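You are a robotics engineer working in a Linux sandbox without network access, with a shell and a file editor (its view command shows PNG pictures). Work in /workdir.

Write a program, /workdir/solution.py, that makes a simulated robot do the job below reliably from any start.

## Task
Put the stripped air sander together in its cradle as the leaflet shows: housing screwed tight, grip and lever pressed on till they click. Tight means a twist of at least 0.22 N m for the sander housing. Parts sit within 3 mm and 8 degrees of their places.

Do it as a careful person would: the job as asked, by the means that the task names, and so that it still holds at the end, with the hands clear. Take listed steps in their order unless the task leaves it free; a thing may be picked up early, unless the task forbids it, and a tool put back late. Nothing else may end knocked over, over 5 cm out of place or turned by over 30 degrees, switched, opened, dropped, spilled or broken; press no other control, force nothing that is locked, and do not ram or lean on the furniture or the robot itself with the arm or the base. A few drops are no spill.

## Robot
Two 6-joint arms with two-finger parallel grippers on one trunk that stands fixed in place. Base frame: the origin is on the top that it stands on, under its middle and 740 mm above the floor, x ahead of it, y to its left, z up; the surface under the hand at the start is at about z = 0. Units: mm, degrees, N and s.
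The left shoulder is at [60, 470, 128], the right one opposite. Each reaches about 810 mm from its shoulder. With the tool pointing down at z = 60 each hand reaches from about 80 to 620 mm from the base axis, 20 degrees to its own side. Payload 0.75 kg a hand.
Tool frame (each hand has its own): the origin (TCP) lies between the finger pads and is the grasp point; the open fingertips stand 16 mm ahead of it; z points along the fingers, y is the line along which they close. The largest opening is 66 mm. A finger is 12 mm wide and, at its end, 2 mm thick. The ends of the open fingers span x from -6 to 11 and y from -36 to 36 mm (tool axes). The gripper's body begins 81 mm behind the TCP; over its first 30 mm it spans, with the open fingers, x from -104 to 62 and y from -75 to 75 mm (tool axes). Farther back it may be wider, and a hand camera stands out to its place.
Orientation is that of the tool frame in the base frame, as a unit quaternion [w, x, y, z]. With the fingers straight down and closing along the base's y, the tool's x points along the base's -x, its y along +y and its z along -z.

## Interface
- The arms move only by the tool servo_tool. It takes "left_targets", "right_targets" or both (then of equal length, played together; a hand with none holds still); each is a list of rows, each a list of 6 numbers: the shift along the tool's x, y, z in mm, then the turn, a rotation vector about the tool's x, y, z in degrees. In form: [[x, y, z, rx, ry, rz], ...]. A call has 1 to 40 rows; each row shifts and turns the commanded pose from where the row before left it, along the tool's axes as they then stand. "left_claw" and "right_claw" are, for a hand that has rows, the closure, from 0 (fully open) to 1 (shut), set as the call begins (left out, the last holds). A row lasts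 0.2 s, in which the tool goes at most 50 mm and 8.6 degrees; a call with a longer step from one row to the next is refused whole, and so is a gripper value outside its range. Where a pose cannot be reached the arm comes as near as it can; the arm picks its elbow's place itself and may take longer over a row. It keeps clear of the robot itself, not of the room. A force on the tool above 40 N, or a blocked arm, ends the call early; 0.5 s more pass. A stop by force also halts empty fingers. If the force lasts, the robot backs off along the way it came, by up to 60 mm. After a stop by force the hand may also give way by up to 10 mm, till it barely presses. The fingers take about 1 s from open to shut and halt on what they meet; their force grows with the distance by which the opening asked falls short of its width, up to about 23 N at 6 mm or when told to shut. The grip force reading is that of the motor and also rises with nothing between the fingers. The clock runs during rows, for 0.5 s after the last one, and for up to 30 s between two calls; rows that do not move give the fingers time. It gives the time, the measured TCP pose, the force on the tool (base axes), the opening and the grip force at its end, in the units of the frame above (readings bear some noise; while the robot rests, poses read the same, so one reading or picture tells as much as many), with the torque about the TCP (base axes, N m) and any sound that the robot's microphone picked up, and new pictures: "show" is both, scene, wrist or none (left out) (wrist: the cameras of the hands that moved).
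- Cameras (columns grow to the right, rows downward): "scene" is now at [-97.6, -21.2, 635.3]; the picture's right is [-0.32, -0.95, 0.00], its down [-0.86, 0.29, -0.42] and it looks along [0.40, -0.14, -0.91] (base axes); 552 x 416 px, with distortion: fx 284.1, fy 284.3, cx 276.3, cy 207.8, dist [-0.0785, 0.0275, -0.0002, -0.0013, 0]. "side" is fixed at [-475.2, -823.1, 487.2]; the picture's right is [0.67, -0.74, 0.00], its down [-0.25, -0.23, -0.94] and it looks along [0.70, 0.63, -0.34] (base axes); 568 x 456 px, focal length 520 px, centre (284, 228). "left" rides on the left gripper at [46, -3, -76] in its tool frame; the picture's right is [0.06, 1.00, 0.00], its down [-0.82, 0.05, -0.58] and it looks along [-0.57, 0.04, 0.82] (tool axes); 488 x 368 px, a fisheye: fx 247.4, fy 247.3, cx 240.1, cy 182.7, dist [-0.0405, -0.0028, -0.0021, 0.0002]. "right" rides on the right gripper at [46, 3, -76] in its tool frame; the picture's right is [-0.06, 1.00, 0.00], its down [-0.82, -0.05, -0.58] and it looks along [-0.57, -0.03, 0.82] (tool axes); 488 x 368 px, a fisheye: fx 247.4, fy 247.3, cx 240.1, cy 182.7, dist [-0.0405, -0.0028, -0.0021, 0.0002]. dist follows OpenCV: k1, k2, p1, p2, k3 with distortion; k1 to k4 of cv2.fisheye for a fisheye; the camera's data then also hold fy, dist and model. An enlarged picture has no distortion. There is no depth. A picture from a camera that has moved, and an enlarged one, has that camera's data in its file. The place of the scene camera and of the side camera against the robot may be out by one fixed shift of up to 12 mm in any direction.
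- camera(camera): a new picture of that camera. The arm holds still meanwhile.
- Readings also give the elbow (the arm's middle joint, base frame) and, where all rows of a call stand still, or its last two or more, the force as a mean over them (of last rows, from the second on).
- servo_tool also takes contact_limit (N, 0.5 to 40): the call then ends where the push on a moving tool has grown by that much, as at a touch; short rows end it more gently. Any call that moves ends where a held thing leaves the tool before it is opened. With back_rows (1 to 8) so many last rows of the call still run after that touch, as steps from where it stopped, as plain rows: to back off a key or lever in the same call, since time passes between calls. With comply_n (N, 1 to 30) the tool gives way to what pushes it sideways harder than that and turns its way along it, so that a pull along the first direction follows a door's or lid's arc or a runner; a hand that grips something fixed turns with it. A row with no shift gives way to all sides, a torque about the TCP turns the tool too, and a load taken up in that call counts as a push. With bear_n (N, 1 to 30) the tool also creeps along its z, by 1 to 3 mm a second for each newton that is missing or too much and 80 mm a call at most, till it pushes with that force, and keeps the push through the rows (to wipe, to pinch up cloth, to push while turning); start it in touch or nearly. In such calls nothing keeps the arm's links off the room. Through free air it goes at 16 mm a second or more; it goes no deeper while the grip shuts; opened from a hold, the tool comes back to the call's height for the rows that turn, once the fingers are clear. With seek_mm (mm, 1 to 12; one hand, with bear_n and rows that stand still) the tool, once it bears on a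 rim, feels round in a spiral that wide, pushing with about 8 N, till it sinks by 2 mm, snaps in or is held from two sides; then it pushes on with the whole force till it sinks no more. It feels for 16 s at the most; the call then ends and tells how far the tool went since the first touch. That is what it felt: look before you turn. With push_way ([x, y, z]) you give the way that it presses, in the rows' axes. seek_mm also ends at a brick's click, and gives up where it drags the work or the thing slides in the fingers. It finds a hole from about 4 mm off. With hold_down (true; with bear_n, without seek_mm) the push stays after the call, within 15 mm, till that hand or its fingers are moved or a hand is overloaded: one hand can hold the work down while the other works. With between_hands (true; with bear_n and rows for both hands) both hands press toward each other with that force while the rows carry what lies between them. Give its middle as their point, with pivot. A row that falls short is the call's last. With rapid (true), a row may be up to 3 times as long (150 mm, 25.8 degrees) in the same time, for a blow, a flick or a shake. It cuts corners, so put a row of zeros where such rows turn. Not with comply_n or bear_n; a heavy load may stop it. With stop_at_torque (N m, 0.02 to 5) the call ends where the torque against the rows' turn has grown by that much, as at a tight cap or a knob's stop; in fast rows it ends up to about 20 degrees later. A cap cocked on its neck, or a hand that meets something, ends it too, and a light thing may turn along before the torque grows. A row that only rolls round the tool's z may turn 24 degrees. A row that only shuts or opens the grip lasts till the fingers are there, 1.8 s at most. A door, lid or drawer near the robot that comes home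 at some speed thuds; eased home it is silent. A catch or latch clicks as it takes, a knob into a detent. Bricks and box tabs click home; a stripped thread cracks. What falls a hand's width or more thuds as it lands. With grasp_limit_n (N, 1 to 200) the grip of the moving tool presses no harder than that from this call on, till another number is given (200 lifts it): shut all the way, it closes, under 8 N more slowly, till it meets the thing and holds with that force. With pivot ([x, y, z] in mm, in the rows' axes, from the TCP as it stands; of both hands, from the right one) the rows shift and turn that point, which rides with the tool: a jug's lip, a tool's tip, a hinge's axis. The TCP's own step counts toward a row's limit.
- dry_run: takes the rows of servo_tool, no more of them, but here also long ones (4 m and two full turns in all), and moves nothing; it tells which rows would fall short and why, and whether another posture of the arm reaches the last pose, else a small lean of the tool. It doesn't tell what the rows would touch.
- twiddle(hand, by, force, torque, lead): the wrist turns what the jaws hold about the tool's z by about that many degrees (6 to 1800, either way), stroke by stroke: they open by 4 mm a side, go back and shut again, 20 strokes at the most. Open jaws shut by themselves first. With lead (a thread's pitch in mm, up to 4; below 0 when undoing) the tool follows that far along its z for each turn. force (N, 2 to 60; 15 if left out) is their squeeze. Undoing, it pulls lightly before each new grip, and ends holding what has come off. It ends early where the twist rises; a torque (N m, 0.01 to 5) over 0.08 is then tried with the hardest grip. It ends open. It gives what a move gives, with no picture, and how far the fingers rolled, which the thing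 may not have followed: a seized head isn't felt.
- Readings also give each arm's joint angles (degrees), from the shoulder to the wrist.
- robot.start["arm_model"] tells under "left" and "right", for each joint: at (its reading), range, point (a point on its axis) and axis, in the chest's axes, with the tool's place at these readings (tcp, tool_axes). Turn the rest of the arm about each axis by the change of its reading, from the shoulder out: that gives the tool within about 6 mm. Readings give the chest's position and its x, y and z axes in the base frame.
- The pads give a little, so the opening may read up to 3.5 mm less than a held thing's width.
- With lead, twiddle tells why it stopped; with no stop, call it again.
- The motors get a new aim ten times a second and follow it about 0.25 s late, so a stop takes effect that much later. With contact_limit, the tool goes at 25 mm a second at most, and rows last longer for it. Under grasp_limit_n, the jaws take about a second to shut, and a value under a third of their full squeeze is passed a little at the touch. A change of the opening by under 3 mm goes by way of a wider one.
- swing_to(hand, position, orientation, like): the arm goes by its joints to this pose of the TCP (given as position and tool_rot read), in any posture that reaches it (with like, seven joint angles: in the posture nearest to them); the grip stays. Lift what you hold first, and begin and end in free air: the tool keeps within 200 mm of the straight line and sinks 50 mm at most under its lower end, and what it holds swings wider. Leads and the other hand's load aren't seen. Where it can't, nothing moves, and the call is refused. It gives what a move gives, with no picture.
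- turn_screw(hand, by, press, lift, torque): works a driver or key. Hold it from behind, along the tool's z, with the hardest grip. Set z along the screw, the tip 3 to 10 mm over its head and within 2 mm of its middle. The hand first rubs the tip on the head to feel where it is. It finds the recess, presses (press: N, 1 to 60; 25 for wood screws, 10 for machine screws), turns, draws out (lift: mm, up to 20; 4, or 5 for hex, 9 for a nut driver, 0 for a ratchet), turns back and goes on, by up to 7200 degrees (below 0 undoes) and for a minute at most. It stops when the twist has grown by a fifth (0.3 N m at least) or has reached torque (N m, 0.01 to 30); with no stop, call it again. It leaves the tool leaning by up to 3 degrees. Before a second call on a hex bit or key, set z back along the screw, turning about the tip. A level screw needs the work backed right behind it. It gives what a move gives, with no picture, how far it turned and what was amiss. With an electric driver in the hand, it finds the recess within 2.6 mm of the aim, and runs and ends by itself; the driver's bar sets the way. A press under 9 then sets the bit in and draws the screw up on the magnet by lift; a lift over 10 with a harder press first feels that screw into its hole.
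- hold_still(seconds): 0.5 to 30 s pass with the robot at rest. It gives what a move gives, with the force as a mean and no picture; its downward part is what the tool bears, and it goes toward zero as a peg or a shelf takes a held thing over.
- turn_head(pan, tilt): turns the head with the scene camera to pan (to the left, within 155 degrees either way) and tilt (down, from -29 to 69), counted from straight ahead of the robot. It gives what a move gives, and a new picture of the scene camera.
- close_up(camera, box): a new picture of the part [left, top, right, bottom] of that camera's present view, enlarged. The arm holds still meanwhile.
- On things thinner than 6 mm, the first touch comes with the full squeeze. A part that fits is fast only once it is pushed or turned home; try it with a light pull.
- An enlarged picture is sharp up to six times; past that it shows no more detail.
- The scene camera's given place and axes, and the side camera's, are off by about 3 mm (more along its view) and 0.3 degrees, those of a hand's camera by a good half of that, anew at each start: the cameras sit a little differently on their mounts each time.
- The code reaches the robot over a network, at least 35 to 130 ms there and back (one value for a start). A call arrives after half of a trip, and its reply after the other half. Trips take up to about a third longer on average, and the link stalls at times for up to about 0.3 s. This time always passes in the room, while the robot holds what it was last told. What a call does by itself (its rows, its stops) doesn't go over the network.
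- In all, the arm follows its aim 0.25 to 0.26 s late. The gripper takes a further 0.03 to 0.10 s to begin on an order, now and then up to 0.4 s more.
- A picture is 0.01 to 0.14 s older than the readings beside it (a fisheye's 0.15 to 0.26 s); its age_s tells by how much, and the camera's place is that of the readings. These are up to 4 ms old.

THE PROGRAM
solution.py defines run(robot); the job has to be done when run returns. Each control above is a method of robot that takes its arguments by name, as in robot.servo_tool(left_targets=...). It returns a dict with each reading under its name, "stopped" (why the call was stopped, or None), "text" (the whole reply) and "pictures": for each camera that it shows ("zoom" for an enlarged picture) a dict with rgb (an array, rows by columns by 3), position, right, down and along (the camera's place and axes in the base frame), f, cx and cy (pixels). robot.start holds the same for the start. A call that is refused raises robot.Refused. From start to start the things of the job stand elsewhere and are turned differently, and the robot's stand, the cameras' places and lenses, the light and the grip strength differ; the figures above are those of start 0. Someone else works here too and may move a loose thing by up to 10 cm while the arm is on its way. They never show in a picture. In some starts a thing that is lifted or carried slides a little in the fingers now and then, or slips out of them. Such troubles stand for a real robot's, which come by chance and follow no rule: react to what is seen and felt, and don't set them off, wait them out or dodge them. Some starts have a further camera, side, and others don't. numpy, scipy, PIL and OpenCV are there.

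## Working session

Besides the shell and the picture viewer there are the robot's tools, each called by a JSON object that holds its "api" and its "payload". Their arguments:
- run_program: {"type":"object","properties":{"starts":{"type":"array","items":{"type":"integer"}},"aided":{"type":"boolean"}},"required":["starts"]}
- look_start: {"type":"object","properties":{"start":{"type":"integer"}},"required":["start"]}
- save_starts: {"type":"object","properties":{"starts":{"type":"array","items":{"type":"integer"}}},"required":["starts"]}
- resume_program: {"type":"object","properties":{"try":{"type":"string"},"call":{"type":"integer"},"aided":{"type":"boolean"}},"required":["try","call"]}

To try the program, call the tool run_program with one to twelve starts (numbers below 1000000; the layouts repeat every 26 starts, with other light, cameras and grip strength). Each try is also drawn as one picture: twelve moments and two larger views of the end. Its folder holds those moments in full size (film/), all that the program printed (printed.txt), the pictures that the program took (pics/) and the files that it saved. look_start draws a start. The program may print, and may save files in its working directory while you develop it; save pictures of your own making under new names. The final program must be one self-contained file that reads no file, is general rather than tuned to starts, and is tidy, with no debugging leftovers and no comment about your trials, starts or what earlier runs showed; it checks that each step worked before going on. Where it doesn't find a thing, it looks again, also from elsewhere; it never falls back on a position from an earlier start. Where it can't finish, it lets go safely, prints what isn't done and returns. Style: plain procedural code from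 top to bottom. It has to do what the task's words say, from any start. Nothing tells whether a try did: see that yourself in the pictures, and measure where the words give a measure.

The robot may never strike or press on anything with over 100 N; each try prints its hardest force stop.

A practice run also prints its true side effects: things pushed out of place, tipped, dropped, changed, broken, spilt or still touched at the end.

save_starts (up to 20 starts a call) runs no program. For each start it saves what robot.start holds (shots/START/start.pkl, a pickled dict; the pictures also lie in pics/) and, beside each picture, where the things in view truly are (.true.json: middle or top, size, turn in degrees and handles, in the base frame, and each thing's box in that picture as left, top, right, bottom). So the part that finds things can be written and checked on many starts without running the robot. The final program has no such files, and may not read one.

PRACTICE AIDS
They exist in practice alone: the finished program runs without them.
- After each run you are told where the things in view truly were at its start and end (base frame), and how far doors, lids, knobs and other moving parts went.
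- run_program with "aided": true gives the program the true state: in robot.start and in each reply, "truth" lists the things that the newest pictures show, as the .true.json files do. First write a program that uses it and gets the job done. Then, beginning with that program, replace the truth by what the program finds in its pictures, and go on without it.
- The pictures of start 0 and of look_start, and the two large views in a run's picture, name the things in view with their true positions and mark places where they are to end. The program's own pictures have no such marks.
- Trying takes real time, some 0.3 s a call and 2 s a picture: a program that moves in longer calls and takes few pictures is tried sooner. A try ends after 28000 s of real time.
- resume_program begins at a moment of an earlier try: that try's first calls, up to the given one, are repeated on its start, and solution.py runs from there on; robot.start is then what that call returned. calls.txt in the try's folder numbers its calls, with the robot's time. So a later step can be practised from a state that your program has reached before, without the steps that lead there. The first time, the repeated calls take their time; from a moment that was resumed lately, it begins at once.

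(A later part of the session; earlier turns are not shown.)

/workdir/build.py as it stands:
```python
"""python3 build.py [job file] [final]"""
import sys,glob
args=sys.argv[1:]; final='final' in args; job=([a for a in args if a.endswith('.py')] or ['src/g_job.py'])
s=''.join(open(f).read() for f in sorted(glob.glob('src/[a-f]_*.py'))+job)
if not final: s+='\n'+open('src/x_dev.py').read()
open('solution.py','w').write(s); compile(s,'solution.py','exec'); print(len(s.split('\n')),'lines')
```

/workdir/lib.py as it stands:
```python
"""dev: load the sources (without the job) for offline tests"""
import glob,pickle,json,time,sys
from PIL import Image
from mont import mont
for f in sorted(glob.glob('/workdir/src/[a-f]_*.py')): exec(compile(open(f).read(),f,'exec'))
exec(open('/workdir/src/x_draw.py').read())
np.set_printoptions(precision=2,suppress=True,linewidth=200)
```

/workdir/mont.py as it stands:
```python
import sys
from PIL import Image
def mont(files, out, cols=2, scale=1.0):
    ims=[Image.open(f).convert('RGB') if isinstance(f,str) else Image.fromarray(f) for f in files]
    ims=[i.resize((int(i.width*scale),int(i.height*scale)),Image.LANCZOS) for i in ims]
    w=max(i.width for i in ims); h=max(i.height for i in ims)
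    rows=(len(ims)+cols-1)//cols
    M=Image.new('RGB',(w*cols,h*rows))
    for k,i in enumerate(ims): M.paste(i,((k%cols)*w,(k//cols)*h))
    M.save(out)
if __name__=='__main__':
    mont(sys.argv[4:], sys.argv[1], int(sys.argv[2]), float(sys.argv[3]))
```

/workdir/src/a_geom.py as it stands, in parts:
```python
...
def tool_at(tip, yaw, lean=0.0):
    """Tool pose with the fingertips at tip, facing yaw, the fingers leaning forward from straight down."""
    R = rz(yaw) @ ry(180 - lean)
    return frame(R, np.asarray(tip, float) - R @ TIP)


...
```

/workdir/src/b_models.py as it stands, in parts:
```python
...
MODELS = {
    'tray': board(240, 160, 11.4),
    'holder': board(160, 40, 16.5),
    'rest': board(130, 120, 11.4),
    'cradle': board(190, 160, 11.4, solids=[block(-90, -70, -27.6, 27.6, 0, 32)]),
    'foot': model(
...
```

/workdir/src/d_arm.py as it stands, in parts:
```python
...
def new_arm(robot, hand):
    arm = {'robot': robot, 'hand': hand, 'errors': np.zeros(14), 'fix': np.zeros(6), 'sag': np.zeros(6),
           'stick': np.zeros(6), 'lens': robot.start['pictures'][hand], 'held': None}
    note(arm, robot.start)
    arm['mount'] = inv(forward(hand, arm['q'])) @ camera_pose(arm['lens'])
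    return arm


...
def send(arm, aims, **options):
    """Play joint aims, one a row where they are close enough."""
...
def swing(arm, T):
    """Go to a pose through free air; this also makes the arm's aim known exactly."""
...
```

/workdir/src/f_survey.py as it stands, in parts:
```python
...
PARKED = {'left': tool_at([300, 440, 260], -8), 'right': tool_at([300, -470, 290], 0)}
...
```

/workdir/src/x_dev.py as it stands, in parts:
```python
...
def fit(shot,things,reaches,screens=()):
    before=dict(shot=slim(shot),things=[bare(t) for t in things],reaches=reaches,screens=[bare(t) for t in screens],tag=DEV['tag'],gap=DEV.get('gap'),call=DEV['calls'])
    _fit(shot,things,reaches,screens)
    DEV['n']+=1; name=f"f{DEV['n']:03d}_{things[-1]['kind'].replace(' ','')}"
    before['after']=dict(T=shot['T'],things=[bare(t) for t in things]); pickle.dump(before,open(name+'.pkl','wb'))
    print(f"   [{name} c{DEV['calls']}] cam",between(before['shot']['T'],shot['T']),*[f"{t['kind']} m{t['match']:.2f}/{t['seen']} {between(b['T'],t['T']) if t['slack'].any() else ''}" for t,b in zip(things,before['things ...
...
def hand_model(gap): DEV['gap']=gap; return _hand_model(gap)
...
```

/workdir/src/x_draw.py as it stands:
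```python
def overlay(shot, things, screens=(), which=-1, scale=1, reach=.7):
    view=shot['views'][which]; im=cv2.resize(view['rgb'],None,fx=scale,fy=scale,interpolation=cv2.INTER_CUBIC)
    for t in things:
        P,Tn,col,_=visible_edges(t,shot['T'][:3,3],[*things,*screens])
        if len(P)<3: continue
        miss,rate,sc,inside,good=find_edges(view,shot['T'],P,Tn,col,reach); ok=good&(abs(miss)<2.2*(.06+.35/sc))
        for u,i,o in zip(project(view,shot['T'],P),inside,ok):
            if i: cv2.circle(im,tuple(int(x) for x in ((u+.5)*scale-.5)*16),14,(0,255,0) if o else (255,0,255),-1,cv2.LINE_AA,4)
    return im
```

{"api": "run_program", "payload": {"starts": [0,1,8]}}

```text
start 0: the program ran to its end; ended at 232 s after 146 calls; force stops 0; side effects: none; picture: runs/013_start0/film.png
truly, at the start (base frame, mm): ball bearing middle [185.0, 88.0, 22.0], turned -105.0 degrees; ball bearing middle [205.0, 165.0, 22.0], turned -105.0 degrees; bronze end plate middle [226.0, 242.0, 23.0], turned -75.0 degrees; motor cylinder middle [283.0, 145.0, 29.0], turned -80.0 degrees; slotted rotor middle [262.0, 67.0, 29.0], turned -95.0 degrees; bronze end plate middle [303.0, 222.0, 23.0], turned -145.0 degrees; rotor vane middle [94.0, -171.0, 21.0], turned -122.0 degrees; sander housing middle [336.0, -309.0, 32.0], turned -68.0 degrees; palm grip middle [340.0, -458.0, 24.0], turned -84.0 degrees; paddle lever middle [272.0, -464.0, 36.0], turned -84.0 degrees; lever rest middle [310.0, -461.0, 28.0], turned -84.0 degrees; leaflet middle [550.0, -410.0, 133.0], turned -100.0 degrees; sander foot middle [220.0, -87.0, 47.0], turned -90.0 degrees; vane holder middle [60.0, -225.0, 9.0], turned -122.0 degrees
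truly, at the end (base frame, mm): ball bearing middle [185.0, 88.0, 22.0], turned -105.0 degrees; ball bearing middle [205.0, 165.0, 22.0], turned -105.0 degrees; bronze end plate middle [226.0, 242.0, 23.0], turned -75.0 degrees; motor cylinder middle [283.0, 145.0, 29.0], turned -80.0 degrees; slotted rotor middle [262.0, 67.0, 29.0], turned -95.0 degrees; bronze end plate middle [303.0, 222.0, 23.0], turned -145.0 degrees; rotor vane middle [94.0, -171.0, 21.0], turned -122.0 degrees; rotor vane middle [77.0, -198.0, 21.0], turned -122.0 degrees; rotor vane middle [60.0, -225.0, 21.0], turned -122.0 degrees; sander housing middle [336.0, -309.0, 32.0], turned -68.0 degrees; palm grip middle [340.0, -458.0, 24.0], turned -84.0 degrees; paddle lever middle [272.0, -464.0, 36.0], turned -84.0 degrees; lever rest middle [310.0, -461.0, 28.0], turned -84.0 degrees; leaflet middle [550.0, -410.0, 133.0], turned -100.0 degrees; motor parts board middle [244.0, 155.0, 9.0], turned -105.0 degrees
am [-0.98 -0.99 -0.29  0.    0.02 -0.1 ] tray m0.74/117  lower plate m0.94/243 [ 0.01 -0.39  0.    0.    0.    0.16]
   [f016_upperplate c82] cam [-0.48 -0.12 -0.65  0.06 -0.11 -0.05] tray m0.88/135  upper plate m0.96/278 [ 0.38 -0.03  0.    0.    0.    0.11]
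   [f017_cylinder c85] cam [ 0.25 -0.79 -0.45  0.12  0.11 -0.01] tray m0.88/65  cylinder m0.81/313 [ 0.39 -0.14  0.    0.    0.   -0.16]
   [f018_rotor c88] cam [-0.24 -0.6  -1.19 -0.13 -0.04  0.03] tray m0.91/67  rotor m0.77/176 [ 0.08 -0.01  0.    0.    0.    0.18]
   [f019_hand c92] cam [0. 0. 0. 0. 0. 0.] hand m0.97/154 [ 0.6  -0.11 -0.88  0.    0.    0.  ]
   [f020_rest c94] cam [-3.15 -4.56 -1.99  1.15 -1.17  0.07] rest m0.92/125 
   [f021_holder c97] cam [-4.44 -0.02 -2.78  0.28 -1.09 -0.3 ] holder m1.00/100 
   [f022_foot c100] cam [ 3.39 -0.52  1.97  0.44  0.51  0.23] cradle m0.99/148  foot m0.82/127 
   [f023_foot c103] cam [-2.64 -2.13  0.17  0.35 -0.12 -0.11] cradle m1.00/143  foot m0.85/126 
   [f024_foot c106] cam [ 1.3  -1.51  0.1   0.18  0.36  0.06] cradle m1.00/159  foot m0.87/127 
right [ 0.54 -0.03  0.51  1.25 -1.91  0.22 -0.22 -0.   -0.22  0.23  0.06  0.14  0.14  0.  ]
rest [ 313.48 -456.72] 96.3 [-0.04  0.01  0.87 -0.05  0.16 -0.  ]
holder [  61.11 -224.35] 58.1 [-0.02  0.01 -1.05  0.07 -1.11 -0.01]
cradle [218.95 -97.15] -89.6 [-0.14  0.38  0.04  0.09  0.15  0.03]
cradle [218.95 -97.15] -89.6 [ 0.13 -0.14  0.17 -0.   -0.04 -0.07]
cradle [218.95 -97.15] -89.6 [-0.01 -0.23 -0.16  0.11  0.16  0.04]
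   settle 9 True [-0.41 -0.57  0.17 -0.18 -0.24  0.22] -> [ 0.1  -0.16  0.24 -0.17 -0.34  0.05]
   [f025_foot c119] cam [ 0.17 -0.27  0.13  0.02  0.01 -0.06] cradle m1.00/110  foot m0.80/128 [-0.06  0.01  0.    0.    0.    0.  ]
   settle 2 True [-0.09  1.19 -0.58  0.01  0.08  0.27] -> [ 0.19  0.33 -0.53 -0.2  -0.03  0.04]
   [f026_foot c125] cam [ 0.19 -0.34  0.13  0.06 -0.   -0.08] cradle m1.00/111  foot m0.80/128 [-0.06  0.02  0.    0.    0.    0.  ]
   settle 10 False [ 0.07 -0.48 -0.71 -0.19 -0.14 -0.12] -> [-0.41 -0.59 -0.04 -0.03 -0.01 -0.01]
   [f027_foot c139] cam [ 0.21 -0.46  0.09  0.04 -0.   -0.09] cradle m1.00/111  foot m0.80/128 [-0.07  0.03  0.    0.    0.    0.  ]
   settle 2 True [ 0.3   0.66 -1.48  0.23 -0.09  0.15] -> [-0.39 -0.14  0.26  0.11  0.02  0.05]
   [f028_foot c145] cam [ 0.25 -0.63  0.11 -0.03 -0.01 -0.  ] cradle m0.99/112  foot m0.80/128 [-0.07 -0.04  0.    0.    0.    0.  ]
real time 260 calls 146
.
.
.
.
.
.
.
.
.
.
.
.
.
.
.
.
.
.
.
.
.
.
.
.
.
.
.
.
.
.

start 1: the program ran to its end; ended at 201 s after 127 calls; force stops 0; side effects: none; picture: runs/013_start1/film.png
truly, at the start (base frame, mm): ball bearing middle [279.0, 74.0, 22.0], turned -77.0 degrees; ball bearing middle [262.0, 152.0, 22.0], turned -77.0 degrees; bronze end plate middle [244.0, 230.0, 23.0], turned -47.0 degrees; motor cylinder middle [340.0, 170.0, 29.0], turned -52.0 degrees; slotted rotor middle [357.0, 92.0, 29.0], turned -67.0 degrees; bronze end plate middle [322.0, 248.0, 23.0], turned -117.0 degrees; rotor vane middle [93.0, -295.0, 21.0], turned -86.0 degrees; rotor vane middle [96.0, -327.0, 21.0], turned -86.0 degrees; rotor vane middle [98.0, -359.0, 21.0], turned -86.0 degrees; sander housing middle [358.0, -322.0, 32.0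], turned -59.0 degrees; palm grip middle [304.0, -483.0, 24.0], turned -88.0 degrees; paddle lever middle [236.0, -484.0, 36.0], turned -88.0 degrees; lever rest middle [274.0, -484.0, 28.0], turned -88.0 degrees; leaflet middle [593.0, -390.0, 133.0], turned -104.0 degrees; motor parts board middle [301.0, 161.0, 9.0], turned -77.0 degrees; vane holder middle [93.0, -295.0, 9.0], turned -86.0 degrees
truly, at the end (base frame, mm): ball bearing middle [279.0, 74.0, 22.0], turned -77.0 degrees; ball bearing middle [262.0, 152.0, 22.0], turned -77.0 degrees; bronze end plate middle [244.0, 230.0, 23.0], turned -47.0 degrees; motor cylinder middle [340.0, 170.0, 29.0], turned -52.0 degrees; slotted rotor middle [357.0, 92.0, 29.0], turned -67.0 degrees; bronze end plate middle [322.0, 248.0, 23.0], turned -117.0 degrees; rotor vane middle [89.0, -231.0, 21.0], turned -86.0 degrees; rotor vane middle [91.0, -263.0, 21.0], turned -86.0 degrees; rotor vane middle [93.0, -295.0, 21.0], turned -86.0 degrees; rotor vane middle [96.0, -327.0, 21.0], turned -86.0 degrees; rotor vane middle [98.0, -359.0, 21.0], turned -86.0 degrees; sander housing middle [358.0, -322.0, 32.0], turned -59.0 degrees; palm grip middle [304.0, -483.0, 24.0], turned -88.0 degrees; paddle lever middle [236.0, -484.0, 36.0], turned -88.0 degrees; lever rest middle [274.0, -484.0, 28.0], turned -88.0 degrees; leaflet middle [593.0, -390.0, 133.0], turned -104.0 degrees
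te c69] cam [-0.34 -0.75 -0.21  0.18  0.02  0.17] tray m0.65/122  lower plate m0.90/243 [ 0.29 -0.27  0.    0.    0.    0.28]
   [f016_upperplate c72] cam [-0.56  0.47 -0.41 -0.02 -0.11 -0.01] tray m0.88/155  upper plate m0.95/278 [0.04 0.11 0.   0.   0.   0.07]
   [f017_cylinder c75] cam [ 0.31  0.49 -0.07  0.2  -0.03  0.07] tray m0.94/62  cylinder m0.73/313 [ 0.42  0.36  0.    0.    0.   -0.42]
   [f018_rotor c78] cam [ 1.23  0.34 -0.56 -0.   -0.21 -0.04] tray m0.92/61  rotor m0.65/176 [0.21 0.12 0.   0.   0.   0.17]
   [f019_hand c82] cam [0. 0. 0. 0. 0. 0.] hand m1.00/154 [-1.34  0.08  0.18  0.    0.    0.  ]
   [f020_rest c84] cam [ 1.13 13.92  0.03 -2.89  0.23 -1.01] rest m0.90/112 
   [f021_holder c87] cam [ 3.36 -0.65 -3.29  0.04  0.78 -0.52] holder m1.00/100 
   [f022_foot c90] cam [-4.07  5.84 -5.36 -1.09 -0.86 -0.37] cradle m1.00/147  foot m0.84/127 
   [f023_foot c93] cam [-8.72  0.77  0.83 -0.27 -1.35 -1.41] cradle m1.00/142  foot m0.84/127 
   [f024_foot c96] cam [ 1.23  0.54 -0.29 -0.6   0.07  1.6 ] cradle m1.00/161  foot m0.86/127 
right [ 0.97 -0.64  0.55 -3.4  -0.24  3.71  0.49  0.03  0.05 -0.45  0.04 -0.01  0.28  0.03]
rest [ 271.46 -484.23] 92.0 [-0.    0.02  1.59  0.44  0.01  0.  ]
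holder [  91.13 -299.34] 94.8 [-0.    0.02 -1.7   0.16  1.27  0.  ]
cradle [ 267.51 -104.59] -89.6 [ 0.17  0.13  0.1  -0.26 -0.29 -0.07]
cradle [ 267.51 -104.59] -89.6 [ 0.12 -0.   -0.21 -0.08 -0.63  0.  ]
cradle [ 267.51 -104.59] -89.6 [-0.31 -0.11  0.11 -0.25 -0.    0.06]
   settle 10 False [-0.94 -0.77  0.52 -0.06  0.13 -0.15] -> [ 1.05  0.71  0.01  0.28 -0.39  0.04]
   [f025_foot c110] cam [-0.45  0.65  0.29 -0.08 -0.05  0.07] cradle m1.00/114  foot m0.87/127 [ 0.06 -0.04  0.    0.    0.    0.  ]
   settle 2 True [ 0.63  2.69  0.29  0.32 -0.11  0.12] -> [ 0.3  -0.07 -0.3  -0.38 -0.04 -0.  ]
   [f026_foot c116] cam [-0.48  0.53  0.19 -0.09 -0.02  0.  ] cradle m0.99/116  foot m0.87/127 [ 0.06 -0.01  0.    0.    0.    0.  ]
   settle 2 True [-0.87 -1.56 -1.2  -0.2   0.09 -0.13] -> [-0.23 -0.23 -0.62  0.22 -0.14 -0.12]
   [f027_foot c122] cam [-0.48  0.64  0.09 -0.12  0.01 -0.01] cradle m1.00/115  foot m0.87/127 [ 0.08 -0.05  0.    0.    0.    0.  ]
   settle 0 True [-0.37 -0.25 -0.77 -0.11 -0.04 -0.05] -> [-0.37 -0.25 -0.77 -0.11 -0.04 -0.05]
   [f028_foot c126] cam [-0.54  0.65  0.17 -0.09 -0.03  0.06] cradle m1.00/116  foot m0.87/127 [ 0.07 -0.03  0.    0.    0.    0.  ]
real time 231 calls 127
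.
.
.
.
.
.
.
.
.
.
.
.
.
.
.
.
.
.
.
.
.
.
.
.
.
.
.
.
.
.

start 8: the program ran to its end; ended at 171 s after 113 calls; force stops 0; side effects: none; picture: runs/013_start8/film.png
truly, at the start (base frame, mm): ball bearing middle [134.0, 99.0, 22.0], turned -77.0 degrees; ball bearing middle [115.0, 177.0, 22.0], turned -77.0 degrees; bronze end plate middle [96.0, 255.0, 23.0], turned -47.0 degrees; motor cylinder middle [193.0, 196.0, 29.0], turned -52.0 degrees; slotted rotor middle [212.0, 118.0, 29.0], turned -67.0 degrees; bronze end plate middle [174.0, 273.0, 23.0], turned -117.0 degrees; sander housing middle [357.0, -234.0, 32.0], turned -92.0 degrees; palm grip middle [341.0, -493.0, 24.0], turned -78.0 degrees; paddle lever middle [275.0, -506.0, 36.0], turned -78.0 degrees; leaflet middle [546.0, -435.0, 133.0], turned -88.0 degrees; lever rest middle [312.0, -499.0, 28.0], turned -78.0 degrees; vane holder middle [94.0, -235.0, 9.0], turned -101.0 degrees
truly, at the end (base frame, mm): ball bearing middle [134.0, 99.0, 22.0], turned -77.0 degrees; ball bearing middle [115.0, 177.0, 22.0], turned -77.0 degrees; bronze end plate middle [96.0, 255.0, 23.0], turned -47.0 degrees; motor cylinder middle [193.0, 196.0, 29.0], turned -52.0 degrees; slotted rotor middle [212.0, 118.0, 29.0], turned -67.0 degrees; bronze end plate middle [174.0, 273.0, 23.0], turned -117.0 degrees; rotor vane middle [107.0, -172.0, 21.0], turned -101.0 degrees; rotor vane middle [101.0, -204.0, 21.0], turned -101.0 degrees; rotor vane middle [94.0, -235.0, 21.0], turned -101.0 degrees; rotor vane middle [88.0, -266.0, 21.0], turned -101.0 degrees; rotor vane middle [82.0, -298.0, 21.0], turned -101.0 degrees; sander housing middle [357.0, -234.0, 32.0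], turned -92.0 degrees; palm grip middle [341.0, -493.0, 24.0], turned -78.0 degrees; paddle lever middle [275.0, -506.0, 36.0], turned -78.0 degrees; lever rest middle [312.0, -499.0, 28.0], turned -78.0 degrees; leaflet middle [546.0, -435.0, 133.0], turned -88.0 degrees
58] cam [ 0.43  0.78  0.1   0.02  0.15 -0.11] tray m0.65/117  lower plate m0.93/243 [ 0.6  -0.01  0.    0.    0.   -0.1 ]
   [f016_upperplate c61] cam [ 0.19  0.18  0.2   0.2  -0.28 -0.08] tray m0.90/137  upper plate m0.97/278 [0.13 0.16 0.   0.   0.   0.24]
   [f017_cylinder c64] cam [ 0.31  0.29  0.02  0.14  0.03 -0.01] tray m0.90/63  cylinder m0.81/313 [ 0.34  0.29  0.    0.    0.   -0.1 ]
   [f018_rotor c67] cam [ 0.27 -0.49 -0.47 -0.01 -0.07 -0.19] tray m0.93/68  rotor m0.76/176 [ 0.49 -0.12  0.    0.    0.    0.29]
   [f019_hand c71] cam [0. 0. 0. 0. 0. 0.] hand m1.00/154 [-1.48 -0.98  1.84  0.    0.    0.  ]
   [f020_rest c73] cam [-3.19 20.21 -1.03 -3.61 -0.56 -1.55] rest m0.91/117 
   [f021_holder c76] cam [ 3.41  1.95 -3.86  0.14  0.26  0.79] holder m1.00/100 
   [f022_foot c79] cam [-1.51  1.97  3.38 -0.43 -0.2  -0.48] cradle m1.00/147  foot m0.82/127 
   [f023_foot c82] cam [-2.47 -0.41  0.7  -0.24 -0.25 -1.54] cradle m1.00/144  foot m0.84/127 
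   [f024_foot c85] cam [ 0.41 -0.41  0.04 -0.24  0.28  1.48] cradle m1.00/162  foot m0.86/127 
right [ 1.78  0.04  0.13 -3.53 -0.93  3.57  0.38 -0.02 -0.31  0.    0.08  0.05  0.01  0.03]
rest [ 314.04 -500.29] 102.4 [-0.04  0.05  1.15 -0.08  0.02 -0.  ]
holder [  93.77 -237.05] 78.9 [-0.02  0.04 -2.19  0.23  0.3  -0.01]
cradle [ 217.65 -100.82] -89.7 [ 0.08 -0.02 -0.03 -0.17 -0.09  0.02]
cradle [ 217.65 -100.82] -89.7 [-0.19  0.05  0.15 -0.09 -0.24 -0.02]
cradle [ 217.65 -100.82] -89.7 [ 0.1   0.01  0.   -0.11  0.13 -0.01]
   settle 5 True [-0.3  -2.3   0.07 -0.27 -0.01  0.14] -> [ 0.19  0.13 -0.7   0.33 -0.07  0.06]
   [f025_foot c94] cam [ 0.23  0.2   0.12 -0.09 -0.03  0.01] cradle m1.00/111  foot m0.83/127 [ 0.01 -0.04  0.    0.    0.    0.  ]
   settle 4 True [-0.42 -0.43 -0.54 -0.08  0.   -0.11] -> [-0.28 -0.14 -0.2   0.04 -0.05  0.09]
   [f026_foot c102] cam [-0.04  0.07  0.37 -0.05 -0.01 -0.08] cradle m1.00/111  foot m0.81/127 [ 0.01 -0.07  0.    0.    0.    0.  ]
   settle 1 True [ 2.06 -4.23 -0.28 -0.68  0.08 -0.21] -> [ 0.15 -0.21 -0.28  0.39  0.65 -0.01]
   [f027_foot c107] cam [ 0.23  0.01  0.36 -0.08 -0.06 -0.02] cradle m1.00/112  foot m0.82/127 [-0.01 -0.05  0.    0.    0.    0.  ]
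   settle 1 True [-0.67  1.38  0.27  0.06  0.04 -0.25] -> [-0.03 -0.27  0.23 -0.36 -0.18 -0.12]
   [f028_foot c112] cam [ 0.12  0.19  0.18 -0.01 -0.06 -0.06] cradle m1.00/110  foot m0.83/127 [-0.   -0.03  0.    0.    0.    0.  ]
real time 213 calls 113
.
.
.
.
.
.
.
.
.
.
.
.
.
.
.
.
.
.
.
.
.
.
.
.
.
.
.
.
.
.
```

```bash
cd /workdir; sed -i "s/print('.\\\\n'\*30)/print('='*1600)/" src/x_dev.py; grep -n "1600" src/x_dev.py | cut -c1-60; for s in 0 1 8; do head -22 runs/013_start$s/printed.txt | cut -c1-150; done
cat >> lib.py <<'E'
def load(f):
    d=pickle.load(open(f,'rb'))
    def dress(t): return dict(t,model=hand_model(d['gap']) if t['kind']=='hand' else MODELS[t['kind']])
    d['things']=[dress(t) for t in d['things']]; d['screens']=[dress(t) for t in d['screens']]; d['after']['things']=[dress(t) for t in d['after']['things']]; return d
def shown(f,which=-1,refit=False,scale=1):
    d=load(f)
    if refit: fit(d['shot'],d['things'],d['reaches'],d['screens']); sh,th=d['shot'],d['things']
    else: sh,th=dict(d['shot'],T=d['after']['T']),d['after']['things']
    im=overlay(sh,th,d['screens'],which if which<len(sh['views']) else -1,scale,d['reaches'][-1]); cv2.putText(im,f[5:-4].replace('_start','/')+f" {th[-1]['match']:.2f}",(3,14),0,.5,(255,255,255),1,cv2.LINE_AA); return im
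E
cat > sh.py <<'E'
"""python3 sh.py cols scale which files... -> tmp/a.png"""
from lib import *
a=sys.argv[1:]; refit='refit' in a; mont([shown(f,int(a[2]),refit) for f in a[3:] if f!='refit'],'tmp/a.png',int(a[0]),float(a[1]))
E
python3 sh.py 5 .8 -1 runs/013_start{0,1,8}/f01[4-8]*
```

```text
38:        pickle.dump(DEV['log'],open('drives.pkl','wb')); 
   [f001_cradle c3] cam [0. 0. 0. 0. 0. 0.] cradle m0.92/175 [-1.55  1.31  0.    0.    0.   -1.74]
   [f002_tray c3] cam [0. 0. 0. 0. 0. 0.] tray m0.70/200 [-1.21  0.2   0.    0.    0.   -0.74]
   [f003_holder c3] cam [0. 0. 0. 0. 0. 0.] holder m1.00/100 [0.73 1.6  0.   0.   0.   1.72]
   [f004_rest c3] cam [0. 0. 0. 0. 0. 0.] rest m0.95/125 [-0.8   1.16  0.    0.    0.    0.18]
   [f005_hand c6] cam [0. 0. 0. 0. 0. 0.] hand m1.00/154 [-2.73  0.65  1.59  0.    0.    0.  ]
   [f006_tray c8] cam [  9.3  -10.42   2.52   2.24   1.11  -1.34] tray m0.98/171 
   [f007_tray c11] cam [-2.62 -3.95  0.22  0.43  0.13 -0.1 ] tray m0.99/162 
   [f008_foot c14] cam [0.73 2.64 0.97 0.   0.15 0.13] cradle m0.98/174  foot m0.74/99 
   [f009_foot c17] cam [-2.26 -0.3   0.1   0.06  0.06 -0.09] cradle m0.97/158  foot m0.77/93 
left [ 0.06 -0.33  0.29 -0.35  2.6  -1.    0.03 -0.01 -0.09 -0.14 -0.07  0.23  0.    0.01]
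tray [234.35 154.94] 75.6 [ 0.04 -0.11  0.12 -0.07 -0.06  0.02]
tray [234.35 154.94] 75.6 [-0.03  0.1  -0.17  0.11  0.03 -0.03]
cradle [211.18 -99.62] -89.7 [-0.13  0.1   0.14  0.02  0.04  0.04]
cradle [211.18 -99.62] -89.7 [ 0.14 -0.1  -0.05  0.03  0.04 -0.05]
   settle 10 False [ 0.9   0.1   2.57 -0.2  -0.08  0.05] -> [-0.45  1.36 -2.96  0.3   0.32 -0.03]
   [f010_foot c31] cam [ 0.42  0.14  0.23  0.03 -0.05 -0.02] cradle m1.00/112  foot m0.67/100 [0.01 0.06 0.   0.   0.   0.  ]
   settle 10 False [-0.77  0.93  0.07  0.07 -0.   -0.09] -> [-0.22  0.92  1.39  0.26 -0.09  0.08]
   [f011_foot c45] cam [ 0.39  0.28  0.15  0.05 -0.01  0.1 ] cradle m1.00/111  foot m0.65/104 [-0.01  0.12  0.    0.    0.    0.  ]
   settle 10 False [ 1.26 -0.84 -0.25 -0.16  0.02 -0.25] -> [-0.16  0.59  0.19  0.08  0.26 -0.11]
   [f012_foot c59] cam [ 0.27 -0.12  0.31  0.    0.01  0.01] cradle m1.00/111  foot m0.64/104 [0.01 0.08 0.   0.   0.   0.  ]
   settle 10 False [ 0.74  0.01  0.76 -0.06 -0.07 -0.07] -> [ 0.13 -1.14  2.38 -0.17 -0.11 -0.15]
   [f013_foot c73] cam [0.24 0.09 0.26 0.04 0.   0.02] cradle m1.00/110  foot m0.64/107 [0.01 0.1  0.   0.   0.   0.  ]
   [f001_cradle c3] cam [0. 0. 0. 0. 0. 0.] cradle m0.99/175 [-0.76  1.01  0.    0.    0.   -1.66]
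   [f002_tray c3] cam [0. 0. 0. 0. 0. 0.] tray m0.95/200 [-0.3   0.19  0.    0.    0.   -0.83]
   [f003_holder c3] cam [0. 0. 0. 0. 0. 0.] holder m1.00/100 [ 1.07 -1.06  0.    0.    0.   -1.21]
   [f004_rest c3] cam [0. 0. 0. 0. 0. 0.] rest m0.93/125 [-3.21  1.31  0.    0.    0.   -0.03]
   [f005_hand c6] cam [0. 0. 0. 0. 0. 0.] hand m0.98/154 [0.69 0.13 2.67 0.   0.   0.  ]
   [f006_tray c8] cam [ 9.64 12.7  -0.05 -2.15  1.38 -0.43] tray m0.98/184 
   [f007_tray c11] cam [ 0.56  0.91 -0.35  0.09  0.2   0.02] tray m1.00/169 
   [f008_foot c14] cam [-3.94  0.76 -0.32  0.04 -0.09  0.64] cradle m0.97/167  foot m0.77/90 
   [f009_foot c17] cam [ 3.33  1.18  0.06 -0.21  0.51 -0.36] cradle m0.96/163  foot m0.40/87 
left [-0.3  -0.66  0.36  2.39 -0.74  0.43  0.36 -0.01 -0.02 -0.28  0.04  0.13 -0.04 -0.  ]
tray [299.04 158.32] 102.8 [ 0.03 -0.15  0.2   0.02 -0.12 -0.  ]
tray [299.04 158.32] 102.8 [-0.05  0.15  0.04 -0.    0.01  0.01]
cradle [ 266.06 -102.62] -89.9 [-0.52  0.06 -0.01  0.04 -0.26  0.18]
cradle [ 266.06 -102.62] -89.9 [ 0.52 -0.04 -0.2  -0.12  0.29 -0.17]
   settle 9 True [ 1.81  1.86 -0.34 -0.17 -0.15  0.31] -> [ 0.35 -0.14 -0.66 -0.04  0.33 -0.13]
   [f010_foot c30] cam [-0.41  0.33  0.71 -0.02 -0.12  0.11] cradle m1.00/112  foot m0.69/81 [0.09 0.04 0.   0.   0.   0.  ]
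   settle 10 False [-2.48  2.36 -1.06  0.39  0.22 -0.08] -> [-0.59  0.7  -1.48  0.25 -0.23  0.14]
   [f011_foot c44] cam [-0.77  0.62  0.86 -0.03 -0.09  0.12] cradle m1.00/111  foot m0.72/81 [0.14 0.04 0.   0.   0.   0.  ]
   settle 10 False [-2.13  0.29 -0.73  0.48  0.04 -0.19] -> [ 0.07 -0.08 -0.3  -0.01 -0.61  0.15]
   [f012_foot c58] cam [-0.63  0.59  0.79 -0.03 -0.15  0.09] cradle m1.00/113  foot m0.68/82 [ 0.12 -0.01  0.    0.    0.    0.  ]
   settle 1 True [-0.12 -0.61  3.18 -0.15 -0.08  0.24] -> [-0.19  0.21 -0.64  0.07 -0.18  0.04]
   [f013_foot c63] cam [-0.69  0.54  0.76 -0.05 -0.11  0.11] cradle m1.00/112  foot m0.66/82 [0.09 0.06 0.   0.   0.   0.  ]
   [f001_cradle c3] cam [0. 0. 0. 0. 0. 0.] cradle m0.97/175 [-0.71  3.95  0.    0.    0.   -2.03]
   [f002_tray c3] cam [0. 0. 0. 0. 0. 0.] tray m0.94/200 [-1.57 -1.07  0.    0.    0.   -0.47]
   [f003_holder c3] cam [0. 0. 0. 0. 0. 0.] holder m1.00/100 [-1.66 -1.59  0.    0.    0.   -1.35]
   [f004_rest c3] cam [0. 0. 0. 0. 0. 0.] rest m0.95/125 [-0.19 -0.82  0.    0.    0.   -1.77]
   [f005_hand c6] cam [0. 0. 0. 0. 0. 0.] hand m1.00/154 [-1.45  1.91  2.12  0.    0.    0.  ]
   [f006_tray c8] cam [-21.67  -9.53  -2.08   0.84  -3.63   1.07] tray m1.00/169 
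   [f007_tray c11] cam [-1.28  0.89  0.08 -0.11 -0.53 -0.04] tray m1.00/169 
   [f008_foot c14] cam [ 1.3   2.12 -1.58  0.    0.15 -0.1 ] cradle m1.00/175  foot m0.72/101 
   [f009_foot c17] cam [ 0.39  2.43 -0.63 -0.02 -0.07 -1.49] cradle m0.99/158  foot m0.76/94 
left [ 1.06  0.07  0.2  -3.68 -0.86 -1.1   0.19  0.02  0.07 -0.12  0.13 -0.03  0.15  0.01]
tray [155.62 190.74] 103.3 [-0.12 -0.02 -0.07  0.09  0.03  0.02]
tray [155.62 190.74] 103.3 [ 0.09  0.04  0.13 -0.02 -0.27 -0.01]
cradle [222.66 -95.43] -90.2 [-0.35 -0.06  0.11 -0.06  0.01  0.01]
cradle [222.66 -95.43] -90.2 [ 0.31  0.09 -0.21 -0.06 -0.02 -0.  ]
   settle 4 True [-0.96  1.77  1.57  0.23  0.26  0.18] -> [-0.15 -0.26  0.7  -0.14  0.05  0.25]
   [f010_foot c25] cam [-0.11  0.2   0.38 -0.01 -0.01  0.08] cradle m1.00/110  foot m0.63/104 [0.   0.07 0.   0.   0.   0.  ]
   settle 2 True [-1.78 -1.13  5.21 -0.58 -0.05 -0.17] -> [ 0.07 -0.01 -0.39  0.14 -0.34  0.19]
   [f011_foot c31] cam [-0.05  0.06  0.49 -0.04 -0.06  0.07] cradle m1.00/110  foot m0.65/103 [0.01 0.02 0.   0.   0.   0.  ]
   settle 3 True [ 1.7   0.3   0.51  0.02 -0.05 -0.04] -> [-0.33  0.02 -0.07  0.02  0.42 -0.24]
   [f012_foot c38] cam [-0.12  0.02  0.19 -0.04 -0.09  0.06] cradle m1.00/111  foot m0.64/103 [0.   0.03 0.   0.   0.   0.  ]
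   settle 10 False [-0.78  1.44 -0.89  0.38  0.05  0.01] -> [-0.53 -1.51  3.06 -0.34 -0.11  0.05]
   [f013_foot c52] cam [-0.21  0.12  0.14 -0.01  0.    0.06] cradle m1.00/109  foot m0.64/106 [0.03 0.06 0.   0.   0.   0.  ]
```

View /workdir/tmp/a.png

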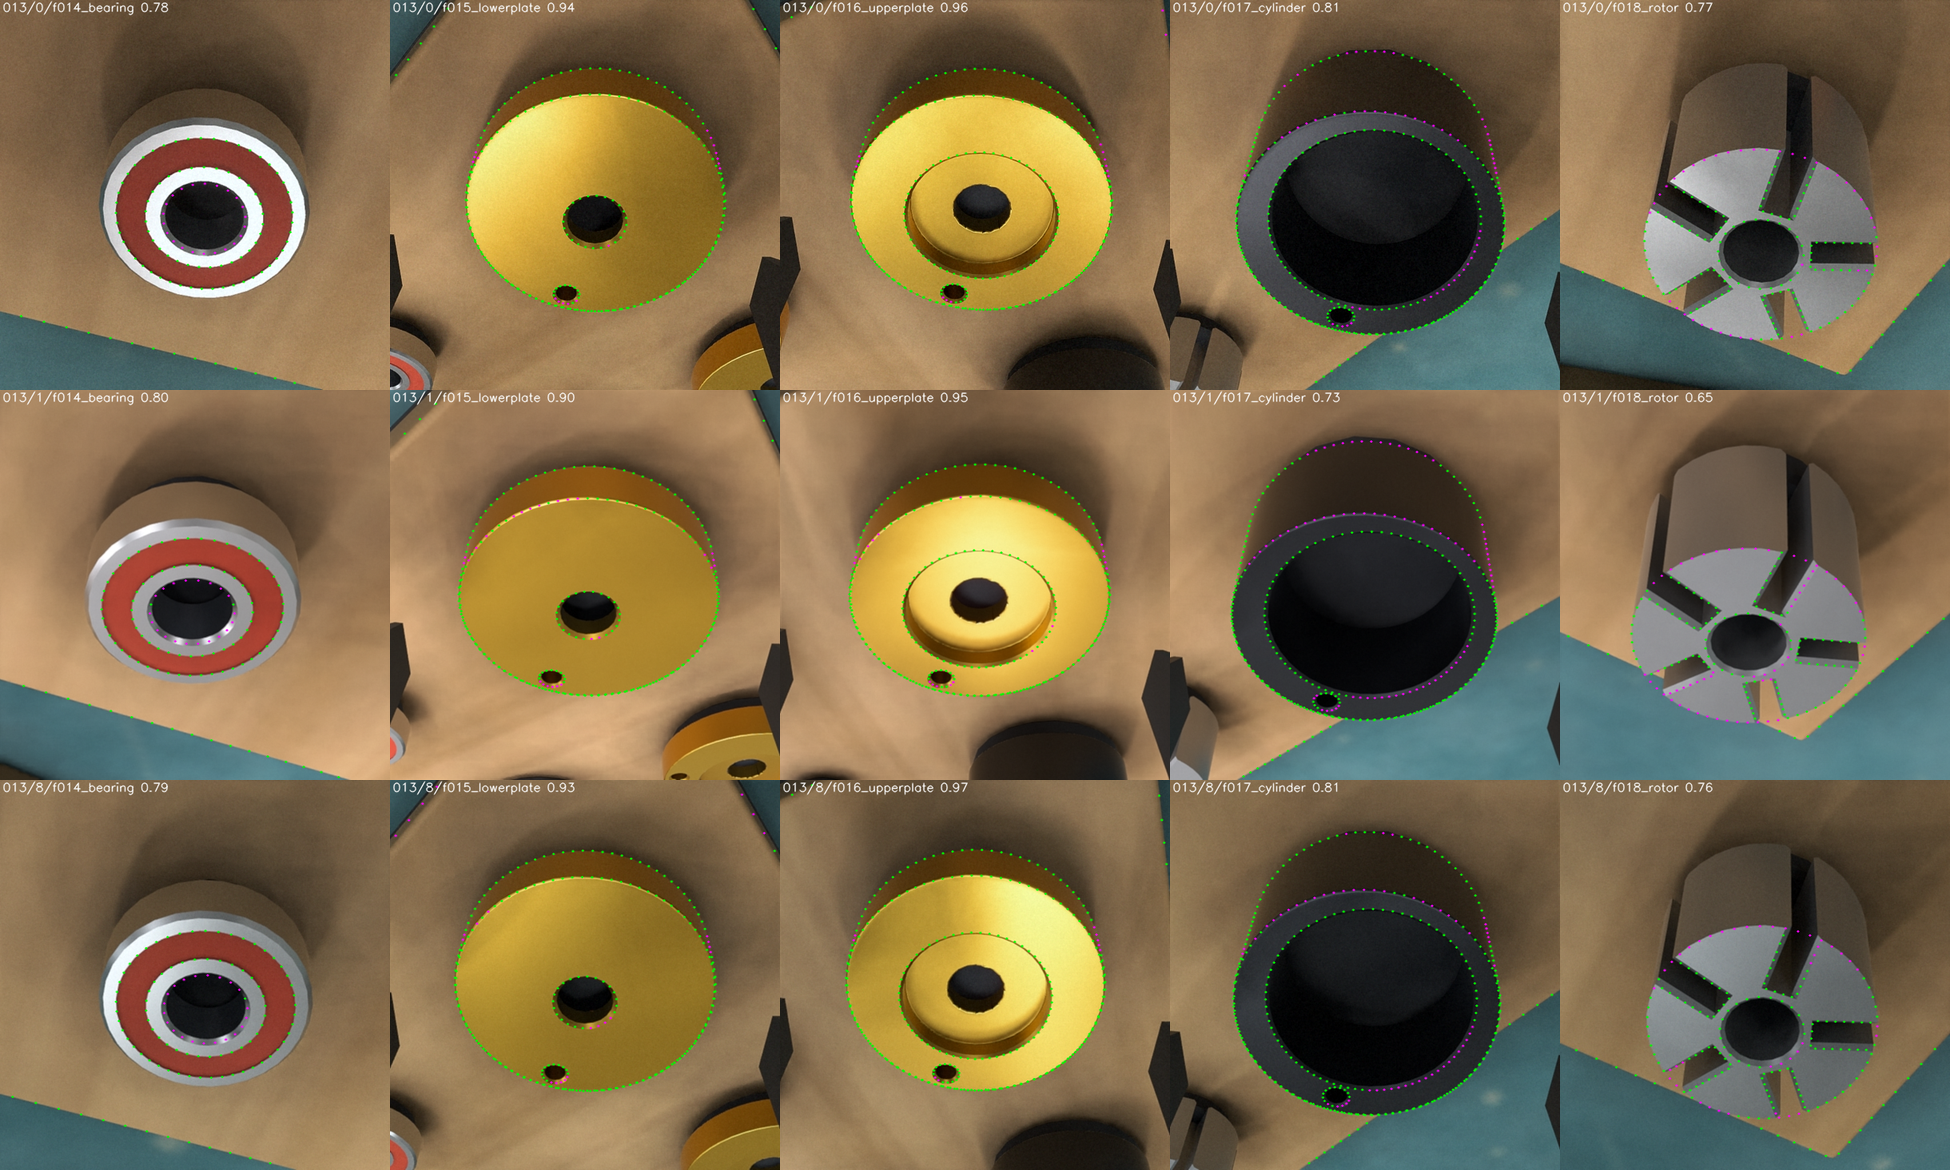

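```bash
cd /workdir; grep -n "real time" src/x_dev.py | cut -c50-200; python3 - <<'E'
from lib import *
for s in (0,):
    L=pickle.load(open(f'runs/013_start{s}/drives.pkl','rb'))
    for h,tag,q0,path,q1,sag,stick in L[4:44]:
        want=path[-1]-q0; print(h[0],'want',want.round(2),'miss',(q1-path[-1]).round(2),'sag',sag[[0,1,2,3,4]],'st',stick[[0,1,2,3,4]])
E
```

```text
l','wb')); print('real time',round(time.time()-t0),'calls',DEV['calls']); print('='*1600)
l want [ -7.88  17.85 -33.54   7.71  17.41 -21.49] miss [-0.1  -0.21  0.21  0.1   0.2  -0.11] sag [-0.03 -0.04  0.01  0.06  0.11] st [-0.02  0.02  0.17 -0.01 -0.05]
l want [ 2.1  -2.58  8.6   2.27 -6.42 -8.03] miss [ 0.08  0.19  0.11  0.02 -0.09  0.03] sag [-0.    0.07  0.07  0.07  0.06] st [-0.04  0.07  0.15 -0.01 -0.07]
l want [ 0.   -0.25  0.   -0.25  0.    0.13] miss [ 0.02  0.22 -0.28 -0.15 -0.21  0.27] sag [-0.    0.19  0.07  0.02  0.06] st [-0.04  0.12  0.15 -0.05 -0.07]
l want [ 0.    0.    0.    0.1   0.46 -0.23] miss [ 0.01 -0.02  0.1  -0.1  -0.44 -0.07] sag [-0.    0.19  0.07 -0.01 -0.18] st [-0.04  0.12  0.15 -0.03  0.04]
l want [ 0.    0.   -0.2   0.08  0.57  0.  ] miss [ 0.   -0.01 -0.32  0.22  0.42 -0.1 ] sag [-0.    0.19 -0.1   0.06  0.05] st [-0.04  0.12  0.07 -0.08 -0.07]
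l want [ 0.    0.    0.34 -0.22 -0.44  0.17] miss [-0.04 -0.02  0.37  0.01  0.05 -0.07] sag [-0.    0.19  0.1   0.06  0.08] st [-0.04  0.12 -0.03 -0.08 -0.06]
l want [ 0.    0.   -0.39  0.11  0.    0.  ] miss [ 0.02 -0.03 -0.01  0.1   0.12  0.  ] sag [-0.    0.19  0.1   0.09  0.08] st [-0.04  0.12 -0.03 -0.1  -0.06]
l want [ 0.    0.    0.   -0.14 -0.13  0.  ] miss [ 0.01 -0.04 -0.01  0.05  0.1   0.  ] sag [-0.    0.19  0.1   0.1   0.13] st [-0.04  0.12 -0.03 -0.09 -0.03]
l want [ 0.    0.    0.21 -0.09 -0.31  0.  ] miss [ 0.    0.01 -0.14 -0.11 -0.22  0.  ] sag [-0.    0.19  0.02  0.07  0.01] st [-0.04  0.12  0.01 -0.12 -0.09]
l want [0.   0.   0.   0.1  0.37 0.  ] miss [-0.02 -0.03 -0.17 -0.01  0.27  0.  ] sag [-0.    0.19  0.02  0.07  0.16] st [-0.04  0.12  0.01 -0.12 -0.15]
l want [ 0.    0.    0.36  0.   -0.48  0.  ] miss [ 0.01 -0.01  0.23  0.    0.17  0.  ] sag [-0.    0.19  0.14  0.07  0.25] st [-0.04  0.12 -0.05 -0.12 -0.11]
l want [ 0.    0.   -0.2   0.   -0.19  0.  ] miss [-0.   -0.   -0.48 -0.    0.11  0.  ] sag [-0.    0.19 -0.12  0.07  0.31] st [-0.04  0.12 -0.17 -0.12 -0.09]
l want [ 1.98 -1.88 -0.02  2.68  2.41 -8.42] miss [ 0.32 -0.53  0.19 -0.18 -0.24  0.22] sag [ 0.09 -0.1  -0.02  0.01  0.18] st [-0.13 -0.01 -0.12 -0.07 -0.03]
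l want [-2.39  2.41  0.32 -2.23 -2.29  8.07] miss [-0.05  0.24 -0.39  0.01  0.09  0.03] sag [ 0.08  0.03 -0.23  0.02  0.23] st [-0.14 -0.07 -0.22 -0.07 -0.  ]
l want [ 0.    0.    0.    0.14  0.29 -0.14] miss [-0.02 -0.02  0.21  0.05 -0.17 -0.26] sag [ 0.08  0.03 -0.23  0.03  0.14] st [-0.14 -0.07 -0.22 -0.08  0.04]
l want [ 0.   -0.12  0.    0.    0.    0.21] miss [ 0.02  0.04  0.59  0.11 -0.51  0.09] sag [ 0.08  0.05 -0.23  0.03  0.14] st [-0.14 -0.06 -0.22 -0.08  0.04]
l want [ 0.    0.   -0.66 -0.16  0.56  0.  ] miss [-0.02 -0.04  0.44  0.15  0.03 -0.1 ] sag [0.08 0.05 0.01 0.08 0.16] st [-0.14 -0.06 -0.11 -0.04  0.03]
l want [ 0.    0.   -0.43 -0.1   0.    0.  ] miss [-0.01  0.01  0.15 -0.1   0.01  0.  ] sag [0.08 0.05 0.09 0.05 0.16] st [-0.14 -0.06 -0.08 -0.07  0.03]
l want [ 0.    0.    0.    0.14 -0.21  0.  ] miss [ 0.03 -0.01 -0.5  -0.23  0.11  0.  ] sag [ 0.08  0.05  0.09 -0.02  0.22] st [-0.14 -0.06 -0.08 -0.01  0.06]
l want [0.   0.   0.41 0.15 0.   0.  ] miss [-0.01  0.   -0.3  -0.05 -0.29  0.  ] sag [ 0.08  0.05 -0.08 -0.03  0.22] st [-0.14 -0.06  0.   -0.    0.06]
l want [0.   0.   0.31 0.09 0.28 0.  ] miss [-0.01 -0.01  0.39  0.01  0.11  0.  ] sag [ 0.08  0.05  0.13 -0.03  0.28] st [-0.14 -0.06 -0.1  -0.    0.03]
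l want [ 0.    0.   -0.45  0.    0.    0.  ] miss [-0.01 -0.02 -0.34  0.1  -0.22  0.  ] sag [ 0.08  0.05 -0.05 -0.03  0.28] st [-0.14 -0.06 -0.18 -0.    0.03]
l want [0.  0.  0.5 0.  0.  0. ] miss [ 0.02 -0.04  0.44  0.11 -0.14  0.  ] sag [ 0.08  0.05  0.19 -0.03  0.28] st [-0.14 -0.06 -0.29 -0.    0.03]
l want [ 0.    0.   -0.32 -0.23  0.    0.  ] miss [-0.01  0.03  0.2   0.03 -0.43  0.  ] sag [ 0.08  0.05  0.3  -0.02  0.28] st [-0.14 -0.06 -0.24  0.    0.03]
l want [-0.3  -3.55  3.18 -1.39  5.42 -0.25] miss [ 0.01 -0.07 -0.49 -0.1  -0.12  0.05] sag [ 0.08  0.01  0.03 -0.05  0.22] st [-0.14 -0.08 -0.12 -0.02  0.06]
l want [ 0.36  3.57 -2.92  1.29 -4.8   0.37] miss [ 0.16 -0.17  0.22 -0.18  0.1   0.43] sag [ 0.13 -0.08  0.15 -0.11  0.27] st [-0.18 -0.04 -0.07  0.02  0.09]
l want [ 0.    0.    0.   -0.27 -0.3   0.  ] miss [ 0.01 -0.01 -0.19 -0.22  0.21  0.  ] sag [ 0.13 -0.08  0.15 -0.18  0.39] st [-0.18 -0.04 -0.07 -0.03  0.14]
l want [0.   0.16 0.   0.2  0.   0.  ] miss [ 0.    0.13 -0.    0.1  -0.2   0.  ] sag [ 0.13 -0.01  0.15 -0.15  0.39] st [-0.18 -0.07 -0.07 -0.06  0.14]
l want [ 0.    0.   -0.24 -0.11  0.41  0.  ] miss [-0.01 -0.05 -0.34  0.1  -0.21  0.  ] sag [ 0.13 -0.01 -0.04 -0.12  0.27] st [-0.18 -0.07 -0.15 -0.03  0.19]
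l want [ 0.    0.    0.51  0.    0.   -0.17] miss [ 0.   -0.01  0.08  0.1   0.2  -0.23] sag [ 0.13 -0.01  0.   -0.12  0.27] st [-0.18 -0.07 -0.17 -0.03  0.19]
l want [ 0.    0.    0.   -0.17 -0.25  0.29] miss [-0.    0.01  0.01  0.07 -0.44 -0.09] sag [ 0.13 -0.01  0.   -0.1   0.03] st [-0.18 -0.07 -0.17 -0.02  0.08]
l want [0.   0.   0.   0.   0.43 0.  ] miss [-0.   -0.01 -0.    0.1  -0.03  0.  ] sag [ 0.13 -0.01  0.   -0.1   0.01] st [-0.18 -0.07 -0.17 -0.02  0.09]
l want [ 0.    0.    0.   -0.15  0.    0.  ] miss [-0.04 -0.01 -0.01  0.04  0.29  0.  ] sag [ 0.13 -0.01  0.   -0.09  0.01] st [-0.18 -0.07 -0.17 -0.01  0.09]
l want [ 0.    0.    0.    0.09 -0.24  0.  ] miss [-0.   -0.03  0.    0.21 -0.05  0.  ] sag [ 0.13 -0.01  0.   -0.02 -0.02] st [-0.18 -0.07 -0.17 -0.06  0.08]
l want [ 0.    0.    0.   -0.21  0.    0.  ] miss [-0.   -0.01 -0.01  0.11  0.2   0.  ] sag [ 0.13 -0.01  0.    0.01 -0.02] st [-0.18 -0.07 -0.17 -0.03  0.08]
l want [ 0.    0.    0.   -0.1  -0.14  0.  ] miss [-0.    0.02  0.   -0.   -0.17  0.  ] sag [ 0.13 -0.01  0.    0.01 -0.11] st [-0.18 -0.07 -0.17 -0.03  0.03]
l want [ 0.26  3.85 -7.8   1.44 -0.75  0.15] miss [-0.11  0.09 -0.19 -0.12  0.33  0.05] sag [ 0.1   0.04 -0.1  -0.03  0.07] st [-0.15 -0.09 -0.22 -0.    0.12]
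l want [-0.25 -3.97  7.97 -1.01  0.6  -0.43] miss [ 0.06  0.03  0.08  0.02 -0.03  0.13] sag [ 0.11  0.06 -0.06 -0.02  0.05] st [-0.13 -0.09 -0.24  0.    0.13]
l want [ 0.   0.   0.  -0.2  0.   0. ] miss [-0.02 -0.03  0.12 -0.01  0.33  0.  ] sag [ 0.11  0.06 -0.06 -0.02  0.05] st [-0.13 -0.09 -0.24 -0.    0.13]
l want [ 0.   0.  -0.2  0.  -0.3  0. ] miss [-0.   -0.01  0.02 -0.1   0.02  0.  ] sag [ 0.11  0.06 -0.05 -0.02  0.06] st [-0.13 -0.09 -0.23 -0.    0.13]
```

```bash
cd /workdir; cat > src/t_ik.py <<'E'
def run(robot):
    left,right=new_arm(robot,'left'),new_arm(robot,'right')
    swing(right,PARKED['right']); arm=left
    swing(arm,tool_at([270,-100,130],-70,21))
    for roll in(0,3):
        for j,d in((0,.025),(2,.05),(4,.05)):
            for s in(1,-1):
                aim=arm['aim'].copy(); aim[j]+=s*1.2; send(arm,[aim]); q0=arm['q'].copy(); out=[]
                for k in range(12):
                    aim=aim.copy(); aim[j]+=s*d; aim[5]+=roll*(-1)**k; send(arm,[aim]); out.append(arm['q']-q0)
                out=np.array(out); print(roll,j,s,out[:,j],'lag',(arm['q']-aim)[:5],'others',np.ptp(out,axis=0)[:5])
E
python3 build.py src/t_ik.py
```

```text
787 lines
```

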